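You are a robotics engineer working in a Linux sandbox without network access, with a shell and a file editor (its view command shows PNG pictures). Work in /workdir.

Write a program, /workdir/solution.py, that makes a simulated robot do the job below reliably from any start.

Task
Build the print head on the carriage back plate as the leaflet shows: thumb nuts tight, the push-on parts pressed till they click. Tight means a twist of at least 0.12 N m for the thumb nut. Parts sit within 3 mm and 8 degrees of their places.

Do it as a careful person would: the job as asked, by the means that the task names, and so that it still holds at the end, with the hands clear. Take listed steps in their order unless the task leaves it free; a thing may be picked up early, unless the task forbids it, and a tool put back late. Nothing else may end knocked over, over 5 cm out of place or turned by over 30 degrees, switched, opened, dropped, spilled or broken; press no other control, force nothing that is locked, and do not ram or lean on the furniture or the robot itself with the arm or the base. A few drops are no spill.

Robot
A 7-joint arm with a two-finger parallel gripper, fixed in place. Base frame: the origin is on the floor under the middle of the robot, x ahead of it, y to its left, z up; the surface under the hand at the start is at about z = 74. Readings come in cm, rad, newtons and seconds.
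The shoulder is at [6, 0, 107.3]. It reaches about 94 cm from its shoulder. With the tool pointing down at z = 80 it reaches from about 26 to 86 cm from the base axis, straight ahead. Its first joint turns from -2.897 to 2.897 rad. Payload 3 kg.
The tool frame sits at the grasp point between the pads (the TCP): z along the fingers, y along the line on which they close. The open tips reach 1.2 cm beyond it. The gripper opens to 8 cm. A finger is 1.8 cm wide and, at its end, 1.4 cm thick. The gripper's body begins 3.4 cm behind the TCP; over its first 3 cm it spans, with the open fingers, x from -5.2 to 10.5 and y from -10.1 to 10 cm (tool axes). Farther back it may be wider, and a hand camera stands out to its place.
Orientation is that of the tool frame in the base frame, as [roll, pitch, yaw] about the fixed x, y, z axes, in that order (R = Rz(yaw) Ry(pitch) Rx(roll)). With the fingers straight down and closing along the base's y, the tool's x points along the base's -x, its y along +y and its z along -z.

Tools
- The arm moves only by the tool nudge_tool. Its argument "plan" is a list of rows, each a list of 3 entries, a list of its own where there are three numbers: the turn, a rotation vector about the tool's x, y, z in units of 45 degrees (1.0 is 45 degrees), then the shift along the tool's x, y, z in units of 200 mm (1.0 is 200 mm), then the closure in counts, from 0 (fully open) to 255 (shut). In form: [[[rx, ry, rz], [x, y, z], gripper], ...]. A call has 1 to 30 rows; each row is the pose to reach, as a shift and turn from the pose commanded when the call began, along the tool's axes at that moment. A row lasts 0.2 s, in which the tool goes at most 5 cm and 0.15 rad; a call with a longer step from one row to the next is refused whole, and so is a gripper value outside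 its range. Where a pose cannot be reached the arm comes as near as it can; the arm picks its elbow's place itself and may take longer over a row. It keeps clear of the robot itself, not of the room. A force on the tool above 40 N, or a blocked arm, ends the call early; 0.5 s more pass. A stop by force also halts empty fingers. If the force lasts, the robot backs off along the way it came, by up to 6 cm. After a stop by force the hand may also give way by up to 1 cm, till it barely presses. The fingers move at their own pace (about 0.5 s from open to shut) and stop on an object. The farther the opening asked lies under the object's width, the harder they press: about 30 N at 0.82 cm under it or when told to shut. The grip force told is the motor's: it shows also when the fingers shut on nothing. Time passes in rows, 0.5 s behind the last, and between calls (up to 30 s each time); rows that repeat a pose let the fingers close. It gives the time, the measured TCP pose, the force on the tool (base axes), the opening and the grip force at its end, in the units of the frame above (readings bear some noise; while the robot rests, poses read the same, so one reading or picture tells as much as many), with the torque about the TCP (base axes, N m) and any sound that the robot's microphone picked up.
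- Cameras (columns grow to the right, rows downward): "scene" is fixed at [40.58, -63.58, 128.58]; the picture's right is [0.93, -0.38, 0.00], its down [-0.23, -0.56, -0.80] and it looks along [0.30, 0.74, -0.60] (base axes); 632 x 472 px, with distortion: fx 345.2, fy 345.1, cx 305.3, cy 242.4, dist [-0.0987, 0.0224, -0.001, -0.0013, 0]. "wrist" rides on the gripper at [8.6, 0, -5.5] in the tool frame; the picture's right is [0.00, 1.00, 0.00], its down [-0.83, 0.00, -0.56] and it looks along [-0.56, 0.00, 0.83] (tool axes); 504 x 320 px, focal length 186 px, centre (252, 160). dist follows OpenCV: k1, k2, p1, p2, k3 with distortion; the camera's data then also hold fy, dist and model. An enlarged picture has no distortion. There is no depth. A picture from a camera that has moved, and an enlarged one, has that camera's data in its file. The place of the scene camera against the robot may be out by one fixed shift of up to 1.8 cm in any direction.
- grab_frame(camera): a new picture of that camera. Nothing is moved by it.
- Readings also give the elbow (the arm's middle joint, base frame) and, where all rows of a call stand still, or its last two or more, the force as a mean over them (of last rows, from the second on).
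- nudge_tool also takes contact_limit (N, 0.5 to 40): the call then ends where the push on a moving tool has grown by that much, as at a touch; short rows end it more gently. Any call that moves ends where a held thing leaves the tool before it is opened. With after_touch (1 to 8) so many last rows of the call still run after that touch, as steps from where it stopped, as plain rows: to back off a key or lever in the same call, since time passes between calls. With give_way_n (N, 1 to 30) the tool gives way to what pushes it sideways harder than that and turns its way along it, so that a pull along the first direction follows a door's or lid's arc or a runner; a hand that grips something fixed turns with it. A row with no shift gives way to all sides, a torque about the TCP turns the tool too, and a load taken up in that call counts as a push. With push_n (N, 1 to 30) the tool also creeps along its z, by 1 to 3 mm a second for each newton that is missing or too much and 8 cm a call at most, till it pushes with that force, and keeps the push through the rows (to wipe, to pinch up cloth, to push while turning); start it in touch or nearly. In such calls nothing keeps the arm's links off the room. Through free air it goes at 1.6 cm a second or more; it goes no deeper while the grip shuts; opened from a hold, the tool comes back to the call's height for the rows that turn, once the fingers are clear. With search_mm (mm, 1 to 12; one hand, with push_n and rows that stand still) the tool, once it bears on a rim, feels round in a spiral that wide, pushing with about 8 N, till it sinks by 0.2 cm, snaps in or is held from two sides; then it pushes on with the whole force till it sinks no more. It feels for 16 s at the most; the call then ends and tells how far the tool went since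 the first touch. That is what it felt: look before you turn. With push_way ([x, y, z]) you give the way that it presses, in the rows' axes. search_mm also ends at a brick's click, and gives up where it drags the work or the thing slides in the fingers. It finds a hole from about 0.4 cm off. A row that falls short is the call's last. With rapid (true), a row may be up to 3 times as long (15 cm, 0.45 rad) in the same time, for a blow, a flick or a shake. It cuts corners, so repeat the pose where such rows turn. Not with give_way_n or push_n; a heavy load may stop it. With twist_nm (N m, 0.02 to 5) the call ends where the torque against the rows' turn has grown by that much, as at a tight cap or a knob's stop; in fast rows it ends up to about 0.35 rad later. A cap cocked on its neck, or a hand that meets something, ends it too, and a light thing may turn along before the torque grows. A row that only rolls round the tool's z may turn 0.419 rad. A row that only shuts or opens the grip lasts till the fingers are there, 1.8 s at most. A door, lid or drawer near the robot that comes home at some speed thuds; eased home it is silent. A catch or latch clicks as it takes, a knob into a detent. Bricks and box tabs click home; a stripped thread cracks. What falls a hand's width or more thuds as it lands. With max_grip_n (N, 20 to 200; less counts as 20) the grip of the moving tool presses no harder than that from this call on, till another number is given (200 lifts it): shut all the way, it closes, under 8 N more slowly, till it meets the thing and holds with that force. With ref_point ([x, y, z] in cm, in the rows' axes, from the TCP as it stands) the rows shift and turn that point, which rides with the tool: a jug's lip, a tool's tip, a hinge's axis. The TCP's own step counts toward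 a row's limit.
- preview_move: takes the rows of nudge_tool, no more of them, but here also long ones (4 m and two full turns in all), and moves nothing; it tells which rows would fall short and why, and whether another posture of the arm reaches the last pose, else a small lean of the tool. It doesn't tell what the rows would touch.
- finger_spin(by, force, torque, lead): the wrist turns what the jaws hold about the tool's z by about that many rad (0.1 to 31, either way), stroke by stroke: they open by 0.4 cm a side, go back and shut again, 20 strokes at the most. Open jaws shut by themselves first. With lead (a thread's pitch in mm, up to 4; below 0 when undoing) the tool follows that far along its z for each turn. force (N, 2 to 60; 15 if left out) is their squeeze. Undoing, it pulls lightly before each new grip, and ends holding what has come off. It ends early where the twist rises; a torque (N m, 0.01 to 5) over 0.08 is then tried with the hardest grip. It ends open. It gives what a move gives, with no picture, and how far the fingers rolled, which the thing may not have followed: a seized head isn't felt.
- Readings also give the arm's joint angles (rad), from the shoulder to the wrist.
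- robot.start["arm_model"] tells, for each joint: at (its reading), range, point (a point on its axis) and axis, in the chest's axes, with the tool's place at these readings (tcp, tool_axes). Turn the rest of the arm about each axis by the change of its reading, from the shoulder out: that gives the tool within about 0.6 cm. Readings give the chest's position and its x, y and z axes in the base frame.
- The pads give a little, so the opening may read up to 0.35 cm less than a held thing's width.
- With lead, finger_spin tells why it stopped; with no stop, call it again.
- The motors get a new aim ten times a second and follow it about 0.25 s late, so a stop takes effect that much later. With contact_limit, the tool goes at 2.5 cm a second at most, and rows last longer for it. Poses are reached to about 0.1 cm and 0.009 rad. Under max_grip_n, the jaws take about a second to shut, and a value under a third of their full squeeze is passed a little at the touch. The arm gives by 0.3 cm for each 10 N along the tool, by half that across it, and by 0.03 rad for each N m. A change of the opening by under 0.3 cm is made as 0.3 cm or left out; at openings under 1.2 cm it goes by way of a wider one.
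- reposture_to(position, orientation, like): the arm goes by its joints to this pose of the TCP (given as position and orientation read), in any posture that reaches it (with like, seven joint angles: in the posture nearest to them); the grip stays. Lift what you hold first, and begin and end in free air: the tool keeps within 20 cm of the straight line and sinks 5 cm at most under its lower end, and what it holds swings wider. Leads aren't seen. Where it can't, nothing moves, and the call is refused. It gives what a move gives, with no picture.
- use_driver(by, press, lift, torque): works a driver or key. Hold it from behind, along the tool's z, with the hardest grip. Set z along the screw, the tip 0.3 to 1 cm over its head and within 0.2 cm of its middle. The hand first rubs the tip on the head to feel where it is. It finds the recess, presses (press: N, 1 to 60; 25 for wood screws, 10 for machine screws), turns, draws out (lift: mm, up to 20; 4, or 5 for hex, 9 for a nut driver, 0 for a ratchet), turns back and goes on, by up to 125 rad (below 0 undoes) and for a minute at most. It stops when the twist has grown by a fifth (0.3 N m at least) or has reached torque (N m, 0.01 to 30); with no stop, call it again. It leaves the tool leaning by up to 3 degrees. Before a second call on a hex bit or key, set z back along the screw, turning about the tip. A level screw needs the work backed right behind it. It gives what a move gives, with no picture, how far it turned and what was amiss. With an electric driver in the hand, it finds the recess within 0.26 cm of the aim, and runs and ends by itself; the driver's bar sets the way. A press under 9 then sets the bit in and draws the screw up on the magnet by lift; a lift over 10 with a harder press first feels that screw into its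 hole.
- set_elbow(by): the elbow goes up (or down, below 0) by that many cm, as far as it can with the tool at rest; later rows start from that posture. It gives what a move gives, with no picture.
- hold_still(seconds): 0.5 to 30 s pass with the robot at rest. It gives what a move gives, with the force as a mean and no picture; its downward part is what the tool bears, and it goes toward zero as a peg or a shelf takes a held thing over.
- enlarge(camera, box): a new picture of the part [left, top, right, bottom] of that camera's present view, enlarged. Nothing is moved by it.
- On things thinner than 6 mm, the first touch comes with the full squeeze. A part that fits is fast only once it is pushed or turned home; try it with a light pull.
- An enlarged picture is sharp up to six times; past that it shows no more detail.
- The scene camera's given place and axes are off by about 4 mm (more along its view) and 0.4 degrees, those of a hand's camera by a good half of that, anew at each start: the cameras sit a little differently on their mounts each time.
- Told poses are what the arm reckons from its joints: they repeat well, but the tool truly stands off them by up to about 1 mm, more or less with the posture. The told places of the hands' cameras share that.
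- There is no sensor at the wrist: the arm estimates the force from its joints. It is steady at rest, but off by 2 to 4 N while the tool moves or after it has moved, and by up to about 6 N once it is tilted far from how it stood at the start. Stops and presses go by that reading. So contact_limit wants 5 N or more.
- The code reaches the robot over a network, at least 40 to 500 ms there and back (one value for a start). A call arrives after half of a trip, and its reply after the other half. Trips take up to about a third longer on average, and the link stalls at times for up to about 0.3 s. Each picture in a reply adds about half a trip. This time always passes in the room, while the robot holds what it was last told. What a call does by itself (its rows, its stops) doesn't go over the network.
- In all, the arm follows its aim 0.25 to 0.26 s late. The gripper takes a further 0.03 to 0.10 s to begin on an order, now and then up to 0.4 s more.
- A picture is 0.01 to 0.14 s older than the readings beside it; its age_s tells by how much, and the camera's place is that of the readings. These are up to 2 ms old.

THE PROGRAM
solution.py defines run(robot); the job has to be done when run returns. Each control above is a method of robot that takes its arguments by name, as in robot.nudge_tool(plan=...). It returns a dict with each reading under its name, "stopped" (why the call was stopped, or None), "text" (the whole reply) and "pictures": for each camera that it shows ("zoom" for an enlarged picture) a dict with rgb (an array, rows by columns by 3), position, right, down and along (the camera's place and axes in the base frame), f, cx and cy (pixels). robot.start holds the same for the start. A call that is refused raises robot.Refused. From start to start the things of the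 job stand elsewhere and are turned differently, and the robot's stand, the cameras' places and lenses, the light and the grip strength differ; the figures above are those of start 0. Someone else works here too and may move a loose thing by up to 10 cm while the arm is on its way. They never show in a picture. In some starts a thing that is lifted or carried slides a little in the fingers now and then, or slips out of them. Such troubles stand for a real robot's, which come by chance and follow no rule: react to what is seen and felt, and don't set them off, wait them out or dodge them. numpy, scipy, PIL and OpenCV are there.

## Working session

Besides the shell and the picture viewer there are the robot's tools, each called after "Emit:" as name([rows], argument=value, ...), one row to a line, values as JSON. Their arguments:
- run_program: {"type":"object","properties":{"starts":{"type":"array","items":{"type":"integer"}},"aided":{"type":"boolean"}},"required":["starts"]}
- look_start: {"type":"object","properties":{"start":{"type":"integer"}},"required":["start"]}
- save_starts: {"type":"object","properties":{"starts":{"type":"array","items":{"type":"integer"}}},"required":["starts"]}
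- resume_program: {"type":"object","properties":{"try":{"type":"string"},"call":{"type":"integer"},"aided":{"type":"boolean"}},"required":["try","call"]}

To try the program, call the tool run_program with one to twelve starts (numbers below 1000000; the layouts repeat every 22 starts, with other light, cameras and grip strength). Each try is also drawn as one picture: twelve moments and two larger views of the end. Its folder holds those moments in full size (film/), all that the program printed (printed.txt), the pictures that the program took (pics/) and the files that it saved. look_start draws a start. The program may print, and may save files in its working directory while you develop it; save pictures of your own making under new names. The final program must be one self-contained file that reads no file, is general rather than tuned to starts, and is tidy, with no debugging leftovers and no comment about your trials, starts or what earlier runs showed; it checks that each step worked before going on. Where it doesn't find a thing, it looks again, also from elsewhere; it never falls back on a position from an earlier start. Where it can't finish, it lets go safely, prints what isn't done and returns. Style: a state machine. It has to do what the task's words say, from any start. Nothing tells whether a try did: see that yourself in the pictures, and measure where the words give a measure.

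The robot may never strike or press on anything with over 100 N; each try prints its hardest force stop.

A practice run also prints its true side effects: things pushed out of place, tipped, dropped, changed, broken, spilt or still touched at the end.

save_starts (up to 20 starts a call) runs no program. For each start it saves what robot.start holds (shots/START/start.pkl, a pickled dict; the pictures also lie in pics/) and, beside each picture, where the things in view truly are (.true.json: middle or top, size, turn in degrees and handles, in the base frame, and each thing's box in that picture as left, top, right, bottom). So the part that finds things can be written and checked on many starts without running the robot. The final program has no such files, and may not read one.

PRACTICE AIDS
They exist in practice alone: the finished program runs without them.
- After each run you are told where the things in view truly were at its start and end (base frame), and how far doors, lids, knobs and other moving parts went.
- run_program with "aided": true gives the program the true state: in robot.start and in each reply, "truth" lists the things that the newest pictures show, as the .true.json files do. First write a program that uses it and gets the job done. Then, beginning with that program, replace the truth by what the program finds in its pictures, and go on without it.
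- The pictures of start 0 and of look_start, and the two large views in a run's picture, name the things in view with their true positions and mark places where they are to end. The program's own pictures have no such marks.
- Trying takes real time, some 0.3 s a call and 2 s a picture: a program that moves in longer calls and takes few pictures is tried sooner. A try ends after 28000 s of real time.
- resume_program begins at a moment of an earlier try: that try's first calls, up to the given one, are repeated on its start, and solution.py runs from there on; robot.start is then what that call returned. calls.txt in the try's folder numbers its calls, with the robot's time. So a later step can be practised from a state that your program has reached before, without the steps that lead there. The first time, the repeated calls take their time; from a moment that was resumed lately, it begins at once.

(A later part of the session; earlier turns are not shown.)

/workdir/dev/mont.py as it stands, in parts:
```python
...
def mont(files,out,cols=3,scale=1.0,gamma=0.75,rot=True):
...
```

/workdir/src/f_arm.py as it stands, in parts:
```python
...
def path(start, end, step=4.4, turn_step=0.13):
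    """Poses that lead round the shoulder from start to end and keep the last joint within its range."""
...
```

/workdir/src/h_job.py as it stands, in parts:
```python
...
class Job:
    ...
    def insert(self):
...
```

```bash
cd /workdir && cat src/f_arm.py src/g_plan.py; cat dev/m_note.py dev/tools.py dev/build.py dev/mont.py
```

```text
# ----------------------------------------------------------------------------------------------
# The arm and its hand camera
# ----------------------------------------------------------------------------------------------

SHOULDER = np.array([6.0, 0.0, 107.3])
DOWN = turn(Y, math.pi)
FULL_OPENING = 8.0
ROLL_MIDDLE = 0.785


def tool_pose(position, heading, lean=0.0):
    """Fingers down, the camera looking along the heading; a lean above zero lowers the camera's side."""
    return pose(position, Z * heading) @ turn(Y, -lean) @ DOWN


def polar(position):
    x, y = position[:2] - SHOULDER[:2]
    return np.array([math.hypot(x, y), math.atan2(y, x), position[2]])


def from_polar(radius, azimuth, z):
    return np.array([SHOULDER[0] + radius * math.cos(azimuth), radius * math.sin(azimuth), z])


def wrist_roll(tool):
    """How far the last joint stands from the middle of its range."""
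    return wrap(math.atan2(-tool[0, 1], tool[1, 1]) - polar(tool[:3, 3])[1] - ROLL_MIDDLE)


def in_reach(tool):
    """Whether the arm gets there with some travel left in its joints."""
    radius, azimuth, _ = polar(tool[:3, 3])
    wrist = tool[:3, 3] - 20.7 * tool[:3, 2] - SHOULDER
    along = wrist @ tool[:3, 2]
    stretch = math.hypot(along, norm(wrist - along * tool[:3, 2]) - 8.8)
    outward = math.atan2(tool[:2, 2] @ (math.cos(azimuth), math.sin(azimuth)), -tool[2, 2])
    return 22 < stretch < 70.3 and abs(wrist_roll(tool)) < 2.55 and outward < max(0.05, 0.0127 * radius - 0.36)


def path(start, end, step=4.4, turn_step=0.13):
    """Poses that lead round the shoulder from start to end and keep the last joint within its range."""
    first, last = polar(start[:3, 3]), polar(end[:3, 3])
    swing = wrist_roll(end) + last[1] - wrist_roll(start) - first[1]
    rest = rotvec_of(turn(Z, -swing) @ end @ inverse(start))
    length = norm((last - first) * (1, max(first[0], last[0]), 1))
    count = max(1, math.ceil(length / step), math.ceil((abs(swing) + norm(rest)) / turn_step))
    poses = []
    for done in np.arange(1, count + 1) / count:
        poses.append(turn(Z, done * swing) @ pose(rotvec=done * rest) @ start)
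        poses[-1][:3, 3] = from_polar(*(first + done * (last - first)))
    return poses


class Arm:
    """Moves to poses of the base frame. The robot takes steps from its commanded pose, which aim keeps track of."""

    def __init__(self, robot):
        self.robot = robot
        self.closure = 0
        self._read(robot.start)
        self.aim = self.tool

    def _read(self, reply):
        self.reply = reply
        self.tool = pose(reply["position"], Rotation.from_euler("xyz", reply["orientation"]).as_rotvec())
        self.opening = reply["gripper_width"]

    def _rows(self, poses):
        steps = [inverse(self.aim) @ frame for frame in poses]
        return [[(rotvec_of(step) / (math.pi / 4)).tolist(), (step[:3, 3] / 20).tolist(), self.closure] for step in steps]

    def _send(self, poses, **options):
        self._read(self.robot.nudge_tool(plan=self._rows(poses), **options))
        self.aim = poses[-1]

    def move(self, target, opening=None, **options):
        """Goes through free air; tells whether it arrived."""
        if opening is not None:
            self.closure = closure_for(opening)
        poses = path(self.aim, target)
        for first in range(0, len(poses), 22):
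            self._send(poses[first : first + 22], **options)
            error = twist_between(self.aim, self.tool)
            if self.reply["stopped"] or norm(error[:3]) > 0.6 or norm(error[3:]) > 0.05:
                self.aim = self.tool
                return False
        self.aim = nudged(self.aim, 0.3 * error)
        return True

    def descend(self, drops, limit):
        """Goes straight down, a row for each of the drops, till it touches; tells whether it did."""
        start = self.aim
        self._send([shift(z=-drop) @ start for drop in drops], contact_limit=limit)
        if self.reply["stopped"]:
            self.aim = shift(z=self.tool[2, 3] - start[2, 3]) @ start
        return bool(self.reply["stopped"])

    def press(self, force, rows=5, **options):
        """Pushes along the fingers with a force."""
        start = self.aim
        self._send([start] * rows, push_n=force, **options)
        self.aim = self.tool if options else shift(z=self.tool[2, 3] - start[2, 3]) @ start

    def spin(self, **options):
        self._read(self.robot.finger_spin(**options))
        self.aim = self.tool
        self.closure = closure_for(self.opening)

    def grip(self, opening, **options):
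        self.closure = closure_for(opening)
        self._send([self.aim], **options)


def closure_for(opening):
    return int(np.clip(round(255 * (1 - opening / FULL_OPENING)), 0, 255))


class Eye:
    def __init__(self, robot, arm):
        self.robot = robot
        self.arm = arm
        self.whole = robot.start["pictures"]["wrist"]
        self.told_mount = inverse(arm.tool) @ camera_pose(self.whole)
        self.mount = self.told_mount

    def _picture(self, data):
        fingers = (finger_shape(self.arm.opening), inverse(self.mount))
        return Picture(data, camera_pose(data) @ inverse(self.told_mount), self.mount, [fingers])

    def wide(self):
        return self._picture(self.robot.grab_frame(camera="wrist")["pictures"]["wrist"])

    def enlarged(self, centre, zoom):
        size = np.array(self.whole["rgb"].shape[1::-1])
        half = size / 2 / np.clip(zoom, 1.01, 6)
        centre = np.clip(centre, half + 0.01, size - half - 0.01)
        box = np.concatenate([centre - half, centre + half]).tolist()
        return self._picture(self.robot.enlarge(camera="wrist", box=box)["pictures"]["zoom"])

    def on(self, points, margin=0.4):
        """A picture that just holds the points, with a margin in cm."""
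        whole = Picture(self.whole, self.arm.tool, self.mount)
        pixels = whole.project(points) + 0.5
        border = margin * whole.focal / norm(np.mean(points, axis=0) - whole.camera[:3, 3])
        low, high = pixels.min(axis=0) - border, pixels.max(axis=0) + border
        return self.enlarged((low + high) / 2, (whole.size / (high - low)).min())

    def calibrate(self):
        """Finds where the camera truly sits from how it sees the fingers; tells whether that worked."""
        fingers = finger_shape(FULL_OPENING)
        tips = [apply(self.arm.tool, fingers.points[fingers.points[:, 1] * side > 0]) for side in SIDES]
        sights = [(self.on(points, 0.8), fingers) for points in tips]
        for picture, _ in sights:
            picture.blockers = []

        def frames_of(state):
            return [inverse(nudged(self.told_mount, state))] * len(sights)

        offsets = lattice(0.08, (0.96, 0.96, 0.96))
        turned = -offsets @ self.told_mount[:3, :3]
        scores = sum(picture.match(fingers, inverse(self.told_mount), turned, 0.05) for picture, _ in sights)
        fit = fit_edges(sights, frames_of, [0.3] * 3 + [0.003] * 3, (*offsets[scores.argmax()], 0, 0, 0), (7, 5, 3, 2, 2))
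        self.mount = nudged(self.told_mount, fit.state)
        return fit.share > 0.68


# ----------------------------------------------------------------------------------------------
# What stands on the bench, and where the hand has room
# ----------------------------------------------------------------------------------------------

CELL = 0.2
CELLS = 640
MARGINS = (0.0, 0.2, 0.4, 0.6, 1.0, 1.4)


class Bench:
    """The things on the bench, and a map of heights in which all that is neither wood nor a part is furniture."""

    def __init__(self, jig):
        self.jig = jig
        self.mounted = [jig]
        self.loose = []
        self.corner = jig.frame[:2, 3] - CELL * CELLS / 2
        self.grid = np.dstack([self.corner + CELL * np.dstack(np.mgrid[:CELLS, :CELLS][::-1]), np.full((CELLS, CELLS), TABLE)])
        self.slant = np.full((CELLS, CELLS), np.inf)
        self.free = np.zeros((CELLS, CELLS), bool)
        self.furniture = np.zeros((CELLS, CELLS), np.float32)

    @property
    def things(self):
        return self.mounted + self.loose

    def cells(self, points):
        columns, rows = np.moveaxis(np.clip((points[..., :2] - self.corner) / CELL + 0.5, 0, CELLS - 1).astype(int), -1, 0)
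        return rows, columns

    def record(self, picture):
        """Takes note of where the bench is free; of all pictures, the one from most nearly above counts."""
        explained = bare_wood(tints_of(picture))
        for thing in self.things:
            explained |= grown(silhouette(picture, thing), 8)
        pixels = picture.project(self.grid)
        slant = np.linalg.norm(self.grid[..., :2] - picture.camera[:2, 3], axis=2)
        better = picture.inside(pixels) & (slant < self.slant + 0.5)
        self.slant[better] = slant[better]
        self.free[better] = sample(explained.astype(np.float32), pixels)[better] > 0.9
        for thing in self.things:
            self.free |= self._draw(np.zeros((CELLS, CELLS), np.float32), thing) > 0
        self._raise_furniture()

    def _raise_furniture(self):
        """Furniture is taken to rise from its foot like a leaning leaflet, and large pieces to start with a wall."""
        seen = np.isfinite(self.slant)
        labels, _ = ndimage.label(ndimage.binary_opening(self.free & seen, disc(2)))
        floor = np.isin(labels, np.nonzero(np.bincount(labels.ravel()) * CELL**2 > 60)[0][1:])
        blocked = ndimage.binary_opening(~floor & seen, disc(1)).astype(np.uint8)
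        large = np.zeros_like(blocked)
        for contour in cv2.findContours(blocked, cv2.RETR_EXTERNAL, cv2.CHAIN_APPROX_SIMPLE)[0]:
            hull = cv2.convexHull(contour)
            if cv2.contourArea(contour) * CELL**2 > 25:
                cv2.fillPoly(large, [hull if cv2.contourArea(hull) * CELL**2 < 400 else contour], 1)
        large = large[tuple(ndimage.distance_transform_edt(~seen, return_distances=False, return_indices=True))] | large
        depth = ndimage.distance_transform_edt(blocked | large) * CELL
        self.furniture = np.maximum((depth > 0) * (1.0 + 1.7 * depth), large * 4.4).clip(max=27).astype(np.float32)

    def _draw(self, heights, thing):
        for corners, _, _ in thing.kind.shape.solids:
            corners = apply(thing.frame, corners)
            hull = cv2.convexHull(np.round((corners[:, :2] - self.corner) / CELL * 16).astype(np.int32))
            left, top, width, height = cv2.boundingRect(np.clip(hull // 16, 0, CELLS - 1))
            window = heights[top : top + height + 1, left : left + width + 1]
            solid = np.zeros(window.shape, np.float32)
            cv2.fillConvexPoly(solid, hull - 16 * np.int32([left, top]), corners[:, 2].max() - TABLE, shift=4)
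            np.maximum(window, solid, out=window)
        return heights

    def heights(self, without=None):
        heights = self.furniture.copy()
        for thing in self.things:
            if thing is not without:
                self._draw(heights, thing)
        return heights


class Room:
    """The room that the bench leaves, if one thing is taken away."""

    def __init__(self, bench, without=None):
        self.bench = bench
        heights = bench.heights(without)
        self.layers = [TABLE + cv2.dilate(heights, disc(margin / CELL)) for margin in MARGINS]

    def around(self, points, below=0.0):
        """The widest margin that the points keep sideways; below zero, how deep they would strike something."""
        cells = self.bench.cells(points)
        depths = [(layer[cells] + below - points[:, 2]).max() for layer in self.layers]
        return max((margin for margin, depth in zip(MARGINS, depths) if depth <= 0), default=-depths[0])

    def for_hand(self, tool, opening):
        points, below = hand_points(round(opening, 1))
        return self.around(apply(tool, points), below)

    def sight(self, tool, point):
        """Whether the camera has a free view of the point."""
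        return self.around(np.linspace(point, apply(tool, (8.6, 0, -5.5)), 30)[3:]) >= 0.2

    def travel_height(self, start, end, opening, load=None):
        """The height of the tool at which it and the points that it carries pass over everything on the way."""
        points, below = hand_points(round(opening, 1))
        if load is not None:
            points, below = np.vstack([points, load]), np.concatenate([below, np.zeros(len(load))])
        needs = []
        for tool in [start, *path(start, end, 1.2, 0.1)]:
            placed = apply(tool, points)
            needs.append(tool[2, 3] + (self.layers[4][self.bench.cells(placed)] + below - placed[:, 2]).max())
        return max(needs) + 0.8


# ----------------------------------------------------------------------------------------------
# Choosing how to take a part and where to bring it
# ----------------------------------------------------------------------------------------------

SPARE_OPENING = 0.9
HOVER = 4.0
LEANS = np.radians((0, 8, -8, 16, -16, 22, -22, 28, -28, -36))
RIGHTING_LEAN = math.radians(-50)
HEADINGS = np.arange(24) * FULL_TURN / 24


@dataclass
class Grasp:
    grip: Grip
    heading: float
    lean: float
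    tool: np.ndarray
    room: float = 0.0
    merit: float = 0.0

    @property
    def opening(self):
        return self.grip.width + SPARE_OPENING


def grasp_of(thing, grip, heading, lean):
    if thing.upright:
        tips = apply(thing.frame, grip.point)
    else:
        low, high = thing.corners[:, 2].min(), thing.corners[:, 2].max()
        tips = np.append(thing.middle[:2], max(low + 0.15, high - 1.7))
    rise = 1.2 * math.cos(lean) + 0.9 * abs(math.sin(lean))
    return Grasp(grip, heading, lean, tool_pose(tips + Z * rise, heading, lean))


def grasps(thing, room, leans):
    """All ways within reach to take the thing, the best first."""
    found = []
    for grip in thing.kind.grips:
        axis = thing.frame[:3, :3] @ grip.axis if thing.kind.period else np.cross(thing.frame[:3, 2], Z)
        if thing.upright and not thing.kind.period:
            headings = HEADINGS
        else:
            headings = [math.atan2(axis[1], axis[0]) + side * math.pi / 2 for side in SIDES] if abs(axis[2]) < 0.3 else []
        for grasp in (grasp_of(thing, grip, heading, lean) for heading in headings for lean in leans):
            if in_reach(grasp.tool) and in_reach(shift(z=HOVER) @ grasp.tool):
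                grasp.room = room.for_hand(grasp.tool, grasp.opening)
                ease = 0.3 * room.sight(grasp.tool, thing.middle) - 0.6 * abs(grasp.lean) - 0.06 * abs(wrist_roll(grasp.tool))
                grasp.merit = min(grasp.room, 1.0) + ease
                found.append(grasp)
    return sorted(found, key=lambda grasp: -grasp.merit)





def best_seating(kind, seat, hold, width, room):
    """(merit, turn of the part on its seat) for a part that has the pose hold in the tool's frame."""
    options = []
    for angle in np.arange(0, FULL_TURN - 0.01, kind.period or FULL_TURN / 24):
        tool = seat @ turn(Z, angle) @ inverse(hold)
        if in_reach(tool):
            margin = room.for_hand(tool, width + 0.5)
            view = room.sight(tool, seat[:3, 3] + Z)
            options.append((min(margin, 0.6) + 0.3 * view - 0.1 * abs(wrist_roll(tool)), angle))
    return max(options, default=None)


@dataclass
class Plan:
    thing: Thing
    grasp: Grasp
    to_seat: bool  # if not, the part is set down where it can be taken better
    turn_up: bool = False

    @property
    def hold(self):
        return inverse(self.grasp.tool) @ self.thing.frame


def mounting_plan(thing, seat, room):
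    """A plan that takes an upright part straight to its seat."""
    for grasp in grasps(thing, room, LEANS[:1]) if thing.upright else ():
        plan = Plan(thing, grasp, to_seat=True)
        if grasp.grip.mounts and grasp.room >= 0.2 and best_seating(thing.kind, seat, plan.hold, grasp.grip.width, room):
            return plan
    return None


def righting_plan(thing, room):
    """A plan that takes a fallen part from its top end with a steep lean, so that the hand can turn it up."""
    for grasp in grasps(thing, room, [RIGHTING_LEAN]):
        ahead = np.array([math.cos(grasp.heading), math.sin(grasp.heading), 0])
        if grasp.room >= 0.2 and (thing.frame[:3, 2] @ ahead > 0.7 or thing.frame[2, 2] < -0.7):
            return Plan(thing, grasp, to_seat=False, turn_up=True)
    return None


def shifting_plan(thing, room, least_room=0.2):
    """A plan that takes the part in whichever way there is."""
    found = [grasp for grasp in grasps(thing, room, LEANS) if grasp.room >= least_room]
    return Plan(thing, found[0], to_seat=False) if found else None


def useful_plan(thing, seat, room):
    return mounting_plan(thing, seat, room) if thing.upright else righting_plan(thing, room)


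def free_spots(bench, near):
    """Spots in easy reach with much room round them, the best first."""
    room = ndimage.distance_transform_edt((bench.heights() == 0) & np.isfinite(bench.slant))[::10, ::10].ravel() * CELL
    spots = bench.grid[::10, ::10].reshape(-1, 3)
    radii = np.linalg.norm(spots[:, :2] - SHOULDER[:2], axis=1)
    distances = sum(np.linalg.norm(spots - place, axis=1) for place in (near, bench.jig.middle))
    merits = np.minimum(room, 9) - 0.3 * np.maximum(np.abs(radii - 52) - 8, 0) - 0.04 * distances
    return spots[np.argsort(-merits)[:12]]


def setting_down(plan, hold, seat, bench):
    """The tool's pose at which the held part rests on a free spot, from where it can be taken further."""
    kind, room = plan.thing.kind, Room(bench)
    leans = plan.grasp.lean + np.radians(np.arange(90, 40, -2)) if plan.turn_up else [plan.grasp.lean]
    fallback = None
    for spot in free_spots(bench, plan.thing.middle):
        for heading in polar(spot)[1] + np.radians(sorted(range(-105, 196, 15), key=abs)):
            for lean in leans:
                tool = tool_pose(spot, heading, lean)
                tool[2, 3] += TABLE - apply(tool @ hold, kind.shape.corners)[:, 2].min()
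                if room.for_hand(shift(z=0.1) @ tool, plan.grasp.opening) >= 0.6:
                    break
            else:
                continue
            if in_reach(tool) and room.around(apply(shift(z=0.3) @ tool @ hold, kind.shape.points)) >= 1.0:
                thing = Thing(kind, settled(kind, tool @ hold))
                if useful_plan(thing, seat, room):
                    return tool
                fallback = tool if fallback is None else fallback
    return fallback


def settled(kind, frame):
    """The pose in which the part comes to rest on the bench if it is let go."""
    axes = [side * axis for axis in np.eye(3) for side in SIDES]
    up = frame[:3, :3] @ max(axes, key=lambda axis: frame[2, :3] @ axis)
    result = nudged(frame, np.concatenate([np.zeros(3), unit(np.cross(up, Z)) * math.acos(min(up[2], 1))]))
    return shift(z=TABLE - apply(result, kind.shape.corners)[:, 2].min()) @ result
import pickle as _pk, time as _tm
_N=[0]; _T0=_tm.time(); _JOB=[None]
def _fmt(v):
    if isinstance(v,(float,np.floating)): return f'{v:.2f}'
    if isinstance(v,(np.ndarray,list,tuple)):
        try: return '['+' '.join((f'{x:.3f}' if len(v)==6 and i>2 else f'{x:.2f}').replace('0.','.') if abs(x)<1 else f'{x:.2f}' for i,x in enumerate(np.ravel(v)))+']'
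        except Exception: return str(v)
    return str(v)
def extra(r):
    std={'stopped','text','time_s','position','orientation','ft_force','wrist_torque','gripper_width','grasp_force','joint angles','elbow','chest position','chest axes','pictures','truth','joints allow a turn about the tool\'s z of'}
    return str({k:v for k,v in r.items() if k not in std})+' stopped='+str(r['stopped'])[:110]
_LOG=open('log.txt','w')
def note(*a,pictures=()):
    tag=''
    for p,things in pictures:
        im=cv2.resize((255*(p.rgb[...,::-1]/255.)**0.8).astype('uint8'),None,fx=1,fy=1); keep=p.blockers
        for t in things:
            T=inverse(p.camera)@t.frame
            p.blockers=[b for b in keep if not(b[0] is t.kind.shape and np.abs(b[1]-T).max()<.5)]
            pts,px,n=p.visible_edges(t.kind.shape,T)
            if not len(pts): continue
            off,w=p.nearest_edges(px,n,2)
            for q,o,ww in zip(px,off,w): cv2.circle(im,tuple(int(round(v*16)) for v in q),12,(0,255,0) if (ww>0 and abs(o)<1.2) else (255,0,255),-1,cv2.LINE_AA,4)
        p.blockers=keep
        im=np.ascontiguousarray(im[::-1,::-1]); cv2.putText(im,f'{_N[0]} {a[0]}',(4,16),0,.5,(255,255,255)); cv2.imwrite(f'n{_N[0]:03d}.jpg',im)
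        _pk.dump(dict(rgb=p.rgb,f=p.focal,cx=p.centre[0]+.5,cy=p.centre[1]+.5,tool=p.tool,camera=p.camera,things=[(t.kind.name,t.frame) for t in things],opening=_JOB[0].arm.opening),open(f'n{_N[0]:03d}.pkl','wb'))
        tag+=f' #{_N[0]}'; _N[0]+=1
    _LOG.write(f"{_JOB[0].arm.reply['time_s']:.0f} "+' '.join(_fmt(v) for v in a)+tag+'\n'); _LOG.flush()
class _Spy:
    def __init__(s,r): s._r=r; s.start=r.start; s.Refused=r.Refused; s.f=open('replies.txt','w'); s.n=0
    def __getattr__(s,name):
        def call(**k):
            r=getattr(s._r,name)(**k); s.n+=1
            if name not in('enlarge','grab_frame'): s.f.write(f"#{s.n} {name} { {a:(b if a!='plan' else len(b)) for a,b in k.items()} }\n{r['text']}\n"); s.f.flush()
            return r
        return call
def run(robot):
    _JOB[0]=j=Job(_Spy(robot))
    try: j.run()
    finally:
        if j.bench: 
            cv2.imwrite('map.png',cv2.applyColorMap((np.sqrt(j.bench.heights()/30)*255).astype('u1'),cv2.COLORMAP_TURBO)[::-1])
        print('done',sum(s.thing is not None for s in j.steps),'real',round(_tm.time()-_T0),'cpu',round(_tm.process_time()))
import pickle,sys,glob,os,time
sys.path.insert(0,'/workdir/dev')
from mont import mont
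def use(*names):
    g=sys._getframe(1).f_globals
    for n in names:
        f=glob.glob(f'/workdir/src/{n}_*.py')[0]
        exec(compile(open(f).read(),f,'exec'),g)
def overlay(pic,items,scale=2,crop=None):
    import cv2,numpy as np
    im=cv2.resize((255*(pic.rgb[...,::-1]/255.)**0.75).astype('uint8'),None,fx=scale,fy=scale,interpolation=cv2.INTER_CUBIC)
    for shape,frame in items:
        pts,px,n=pic.visible_edges(shape,frame)
        if not len(pts): continue
        off,w=pic.nearest_edges(px,n,2)
        for p,o,ww in zip(px,off,w):
            c=(0,255,0) if (ww>0 and abs(o)<1.2) else (255,0,255)
            cv2.circle(im,tuple(int(round(((v+0.5)*scale-0.5)*16)) for v in p),14,c,-1,cv2.LINE_AA,4)
    return im
def loadp(path):
    import numpy as np
    g=sys._getframe(1).f_globals; d=pickle.load(open(path,'rb'))
    return g['Picture'](d,d['tool'],g['inverse'](d['tool'])@d['camera'])
import sys,glob
# build.py [letters] [dev main]
letters=sys.argv[1] if len(sys.argv)>1 else 'abcdefghijklmnop'
s=''.join(open(f).read() for f in sorted(glob.glob('/workdir/src/*.py')) if f.split('/')[-1][0] in letters)
for m in sys.argv[2:]: s+='\n\n'+open(m).read()
compile(s,'solution.py','exec')
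open('/workdir/solution.py','w').write(s); print(len(s.splitlines()),'lines')
import sys,cv2,numpy as np
def mont(files,out,cols=3,scale=1.0,gamma=0.75,rot=True):
    ims=[]
    for f in files:
        a=cv2.imread(f) if isinstance(f,str) else f
        a=(255*(a/255.)**gamma).astype('uint8')
        if rot: a=a[::-1,::-1]
        if scale!=1: a=cv2.resize(a,None,fx=scale,fy=scale,interpolation=cv2.INTER_CUBIC if scale>1 else cv2.INTER_AREA)
        ims.append(a)
    h=max(i.shape[0] for i in ims); w=max(i.shape[1] for i in ims)
    rows=(len(ims)+cols-1)//cols
    M=np.zeros((rows*h,cols*w,3),np.uint8)
    for k,a in enumerate(ims): M[(k//cols)*h:(k//cols)*h+a.shape[0],(k%cols)*w:(k%cols)*w+a.shape[1]]=a
    cv2.imwrite(out,M)
if __name__=='__main__':
    mont(sys.argv[4:],sys.argv[1],int(sys.argv[2]),float(sys.argv[3]))
```

```bash
cd /workdir/runs/012_start0 && grep -n "finger_spin" -A28 replies.txt | head -150; tail -30 calls.txt
```

```text
1938:#207 finger_spin {'by': 25, 'force': 15, 'torque': 0.2, 'lead': 0.8}
1939-time_s: 349.5
1940-position: [63.83, 21.21, 80.87]
1941-orientation: [3.135, 0.002, 1.239]
1942-ft_force: [0.0, -1.0, 1.0]
1943-mean force: [0.33, -1.28, 1.04]
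1944-wrist_torque: [0.04, -0.08, -0.05]
1945-gripper_width: 7.57
1946-grasp_force: 0.0
1947-joint angles: [0.82, 0.665, -0.475, 1.939, 0.476, 0.644, 1.948]
1948-elbow: [26.0, 15.9, 127.61]
1949-chest position: [-0.0, 0.01, 107.3]
1950-chest axes: [[1.0, 0.0, 0.0], [0.0, 1.0, 0.0], [0.0, 0.0, 1.0]]
1951-fingers rolled: 8.221
1952-strokes: 6
1953:#208 finger_spin {'by': 25, 'force': 15, 'torque': 0.2, 'lead': 0.8}
1954-time_s: 418.5
1955-position: [64.0, 21.1, 80.65]
1956-orientation: [-3.138, 0.002, 1.227]
1957-ft_force: [-0.3, -0.5, 0.9]
1958-mean force: [-0.38, -0.55, 0.7]
1959-wrist_torque: [0.06, -0.07, 0.01]
1960-gripper_width: 2.98
1961-grasp_force: 0.0
1962-joint angles: [0.702, 0.644, -0.358, 1.934, 0.365, 0.634, 2.025]
1963-elbow: [27.12, 13.99, 127.91]
1964-chest position: [-0.0, 0.01, 107.3]
1965-chest axes: [[1.0, 0.0, 0.0], [0.0, 1.0, 0.0], [0.0, 0.0, 1.0]]
1966-fingers rolled: 18.85
1967-strokes: 7
1968:#209 finger_spin {'by': 25, 'force': 15, 'torque': 0.2, 'lead': 0.8}
1969-time_s: 472.5
1970-position: [64.0, 21.1, 80.48]
1971-orientation: [-3.136, 0.0, 1.705]
1972-ft_force: [0.0, -0.3, 1.5]
1973-mean force: [-0.02, -0.26, 1.54]
1974-wrist_torque: [-0.05, -0.07, -0.04]
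1975-gripper_width: 3.04
1976-grasp_force: 0.1
1977-joint angles: [0.597, 0.627, -0.25, 1.939, 0.257, 0.611, 1.616]
1978-elbow: [27.81, 12.4, 128.2]
1979-chest position: [-0.0, 0.01, 107.3]
1980-chest axes: [[1.0, 0.0, 0.0], [0.0, 1.0, 0.0], [0.0, 0.0, 1.0]]
1981-fingers rolled: 11.99
1982-strokes: 6
1983-stopped: the twist at the wrist rose to the torque asked for
1984:#210 finger_spin {'by': 25, 'force': 15, 'torque': 0.2, 'lead': 0.8}
1985-time_s: 535.6
1986-position: [63.98, 21.31, 80.52]
1987-orientation: [-3.136, -0.012, 1.183]
1988-ft_force: [-2.0, -0.4, 0.5]
1989-mean force: [-1.96, -0.38, 0.5]
1990-wrist_torque: [0.02, -0.32, 0.06]
1991-gripper_width: 2.98
1992-grasp_force: 0.1
1993-joint angles: [0.677, 0.639, -0.328, 1.939, 0.361, 0.616, 2.07]
1994-elbow: [27.18, 13.71, 128.0]
1995-chest position: [-0.0, 0.01, 107.3]
1996-chest axes: [[1.0, 0.0, 0.0], [0.0, 1.0, 0.0], [0.0, 0.0, 1.0]]
1997-fingers rolled: 16.232
1998-strokes: 6
1999:#211 finger_spin {'by': 25, 'force': 15, 'torque': 0.2, 'lead': 0.8}
2000-time_s: 605.7
2001-position: [63.86, 20.74, 80.37]
2002-orientation: [-3.14, -0.014, 1.586]
2003-ft_force: [-1.5, -0.6, 0.9]
2004-mean force: [-1.61, -0.66, 0.7]
2005-wrist_torque: [0.07, -0.17, 0.02]
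2006-gripper_width: 3.06
2007-grasp_force: 0.0
2008-joint angles: [1.206, 0.934, -0.935, 1.887, 1.014, 0.883, 1.293]
2009-elbow: [22.3, 24.11, 122.21]
2010-chest position: [-0.0, 0.01, 107.3]
2011-chest axes: [[1.0, 0.0, 0.0], [0.0, 1.0, 0.0], [0.0, 0.0, 1.0]]
2012-fingers rolled: 9.372
2013-strokes: 8
2014-stopped: the twist at the wrist rose to the torque asked for
2015-#212 nudge_tool {'plan': 1}
2016-time_s: 606.6
2017-position: [63.87, 20.74, 80.38]
2018-orientation: [-3.14, -0.014, 1.586]
2019-ft_force: [-1.6, -0.7, 0.8]
2020-mean force: [-1.55, -0.67, 0.88]
2021-wrist_torque: [0.11, -0.16, 0.01]
2022-gripper_width: 2.57
2023-grasp_force: 0.0
2024-joint angles: [1.206, 0.934, -0.935, 1.887, 1.014, 0.883, 1.293]
2025-elbow: [22.3, 24.11, 122.21]
2026-joints allow a turn about the tool's z of: [0.873, -6.109]
2027-chest position: [-0.0, 0.01, 107.3]
--
2174:#227 finger_spin {'by': 25, 'force': 15, 'torque': 0.2, 'lead': 0.8}
2175-time_s: 688.0
2176-position: [63.92, 11.97, 80.82]
2177-orientation: [-3.136, 0.007, 0.864]
2178-ft_force: [-0.9, -1.6, 0.7]
2179-mean force: [-0.72, -1.51, 0.71]
2180-wrist_torque: [0.19, -0.24, 0.11]
2181-gripper_width: 5.07
2182-grasp_force: 0.1
2183-joint angles: [0.85, 0.681, -0.646, 2.009, 0.651, 0.675, 2.058]
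2184-elbow: [26.19, 15.5, 127.7]
2185-chest position: [-0.0, 0.01, 107.3]
2186-chest axes: [[1.0, 0.0, 0.0], [0.0, 1.0, 0.0], [0.0, 0.0, 1.0]]
2187-fingers rolled: 11.694
2188-strokes: 7
2189:#228 finger_spin {'by': 25, 'force': 15, 'torque': 0.2, 'lead': 0.8}
2190-time_s: 758.6
2191-position: [63.99, 11.88, 80.54]
2192-orientation: [3.14, -0.024, 2.709]
2193-ft_force: [-0.7, -1.2, 0.6]
2194-mean force: [-0.65, -1.28, 0.55]
2195-wrist_torque: [0.19, -0.07, 0.17]
2196-gripper_width: 3.04
2197-grasp_force: 0.0
2198-joint angles: [0.316, 0.559, -0.113, 2.035, 0.14, 0.572, 0.534]
2199-elbow: [28.78, 6.49, 129.71]
2200-chest position: [-0.0, 0.01, 107.3]
2201-chest axes: [[1.0, 0.0, 0.0], [0.0, 1.0, 0.0], [0.0, 0.0, 1.0]]
2202-fingers rolled: 14.765
2203-strokes: 7
2204:#229 finger_spin {'by': 25, 'force': 15, 'torque': 0.2, 'lead': 0.8}
2205-time_s: 815.4
2206-position: [63.99, 11.89, 80.46]
2207-orientation: [3.139, -0.023, 2.889]
2208-ft_force: [-1.3, -0.5, 0.9]
2209-mean force: [-1.26, -0.53, 0.86]
2210-wrist_torque: [0.15, -0.2, 0.14]
2211-gripper_width: 3.04
2212-grasp_force: 0.0
2213-joint angles: [0.243, 0.557, -0.042, 2.035, 0.066, 0.569, 0.403]
2214-elbow: [29.11, 5.4, 129.81]
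2215-chest position: [-0.0, 0.01, 107.3]
2216-chest axes: [[1.0, 0.0, 0.0], [0.0, 1.0, 0.0], [0.0, 0.0, 1.0]]
2217-fingers rolled: 12.27
2218-strokes: 7
2219-stopped: the twist at the wrist rose to the torque asked for
2220:#230 finger_spin {'by': 25, 'force': 15, 'torque': 0.2, 'lead': 0.8}
2221-time_s: 842.7
2222-position: [64.04, 11.92, 80.46]
2223-orientation: [3.141, -0.026, 2.726]
2224-ft_force: [-1.9, -1.0, 1.1]
2225-mean force: [-1.82, -1.1, 1.09]
2226-wrist_torque: [0.19, -0.21, 0.11]
2227-gripper_width: 3.04
2228-grasp_force: 0.1
2229-joint angles: [0.267, 0.56, -0.065, 2.03, 0.093, 0.576, 0.55]
2230-elbow: [29.1, 5.79, 129.71]
2231-chest position: [-0.0, 0.01, 107.3]
2232-chest axes: [[1.0, 0.0, 0.0], [0.0, 1.0, 0.0], [0.0, 0.0, 1.0]]
235 887.7 s nudge_tool
236 888.6 s nudge_tool
237 888.7 s enlarge
238 889.5 s nudge_tool
239 891.3 s nudge_tool
240 892.3 s nudge_tool
241 893.1 s nudge_tool
242 894.7 s nudge_tool
243 894.8 s enlarge
244 898.2 s nudge_tool
245 899.2 s nudge_tool
246 900.0 s nudge_tool
247 902.0 s nudge_tool
248 902.1 s enlarge
249 902.9 s nudge_tool
250 904.7 s nudge_tool
251 905.8 s nudge_tool
252 906.8 s nudge_tool
253 908.1 s nudge_tool
254 908.2 s enlarge
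255 909.2 s nudge_tool
256 911.2 s nudge_tool
257 931.6 s finger_spin
258 933.7 s finger_spin
259 935.7 s finger_spin
260 937.8 s finger_spin
261 939.9 s finger_spin
262 940.9 s nudge_tool
263 941.6 s nudge_tool
264 941.7 s enlarge
```

View /workdir/runs/012_start0/film.png

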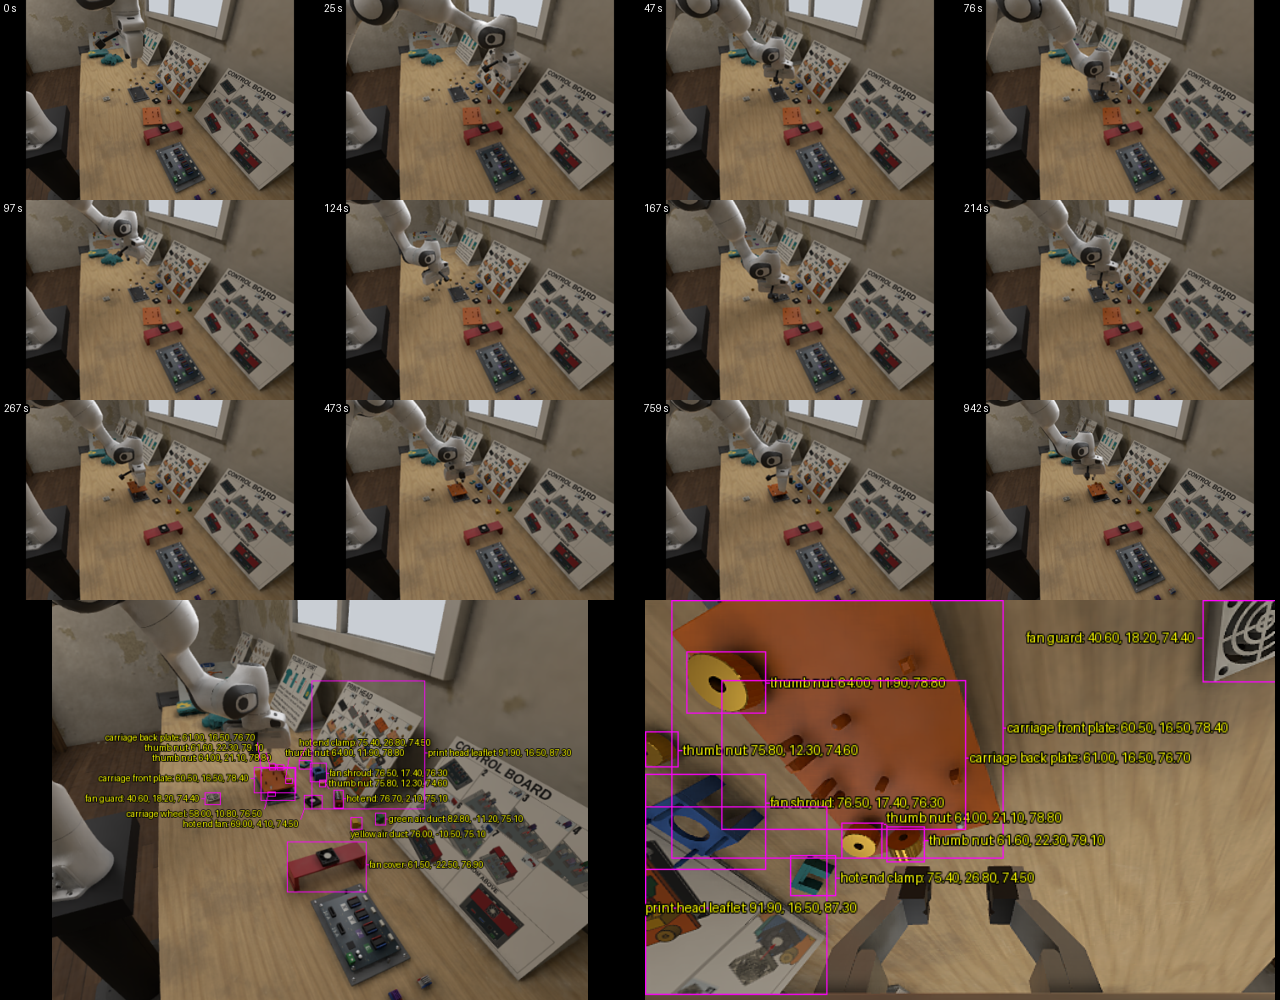

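```bash
cd /workdir/runs/012_start0 && python3 - <<'E'
import sys; sys.path.insert(0,'/workdir/dev')
from mont import mont
mont([f'n{i:03d}.jpg' for i in (33,34,35,36,38,39,41,43,44)],'/tmp/m.png',3,1.0,1.0,False)
mont([f'n{i:03d}.jpg' for i in (4,5,9,14,15,20,24,27,32)],'/tmp/m2.png',3,1.0,1.0,False)
E
sed -n '/#256 /,/#258 /p' replies.txt | head -60; cat printed.txt | tail -30
```

```text
#256 nudge_tool {'plan': 16, 'contact_limit': 8}
time_s: 911.2
position: [58.0, 21.83, 80.53]
orientation: [-3.138, 0.014, -1.922]
ft_force: [-1.0, -0.5, 1.5]
wrist_torque: [0.12, -0.16, 0.02]
gripper_width: 1.89
grasp_force: 30.0
joint angles: [0.105, 0.511, 0.272, 2.161, -0.264, 0.489, -0.644]
elbow: [27.99, 4.5, 130.99]
joints allow a turn about the tool's z of: [3.491, -3.491]
chest position: [-0.0, 0.01, 107.3]
chest axes: [[1.0, 0.0, 0.0], [0.0, 1.0, 0.0], [0.0, 0.0, 1.0]]
stopped in row 7: the force on the tool changed by as much as was asked; the commanded pose now lies on the row's line, as far along as the tool got
#257 finger_spin {'by': 25, 'force': 15, 'torque': 0.2, 'lead': 0.8}
time_s: 931.6
position: [57.95, 21.82, 80.24]
orientation: [3.14, 0.011, -1.921]
ft_force: [-1.0, -0.1, 1.8]
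mean force: [-0.91, -0.2, 1.84]
wrist_torque: [-0.03, -0.18, 0.09]
gripper_width: 0.0
grasp_force: 6.4
joint angles: [0.106, 0.518, 0.271, 2.155, -0.264, 0.494, -0.644]
elbow: [28.21, 4.62, 130.8]
chest position: [-0.0, 0.01, 107.3]
chest axes: [[1.0, 0.0, 0.0], [0.0, 1.0, 0.0], [0.0, 0.0, 1.0]]
fingers rolled: 3.142
strokes: 2
stopped: the grip shut on nothing
#258 finger_spin {'by': 25, 'force': 15, 'torque': 0.2, 'lead': 0.8}
gave up: no grasp {} stopped=None
done 12 real 1865 cpu 17
```

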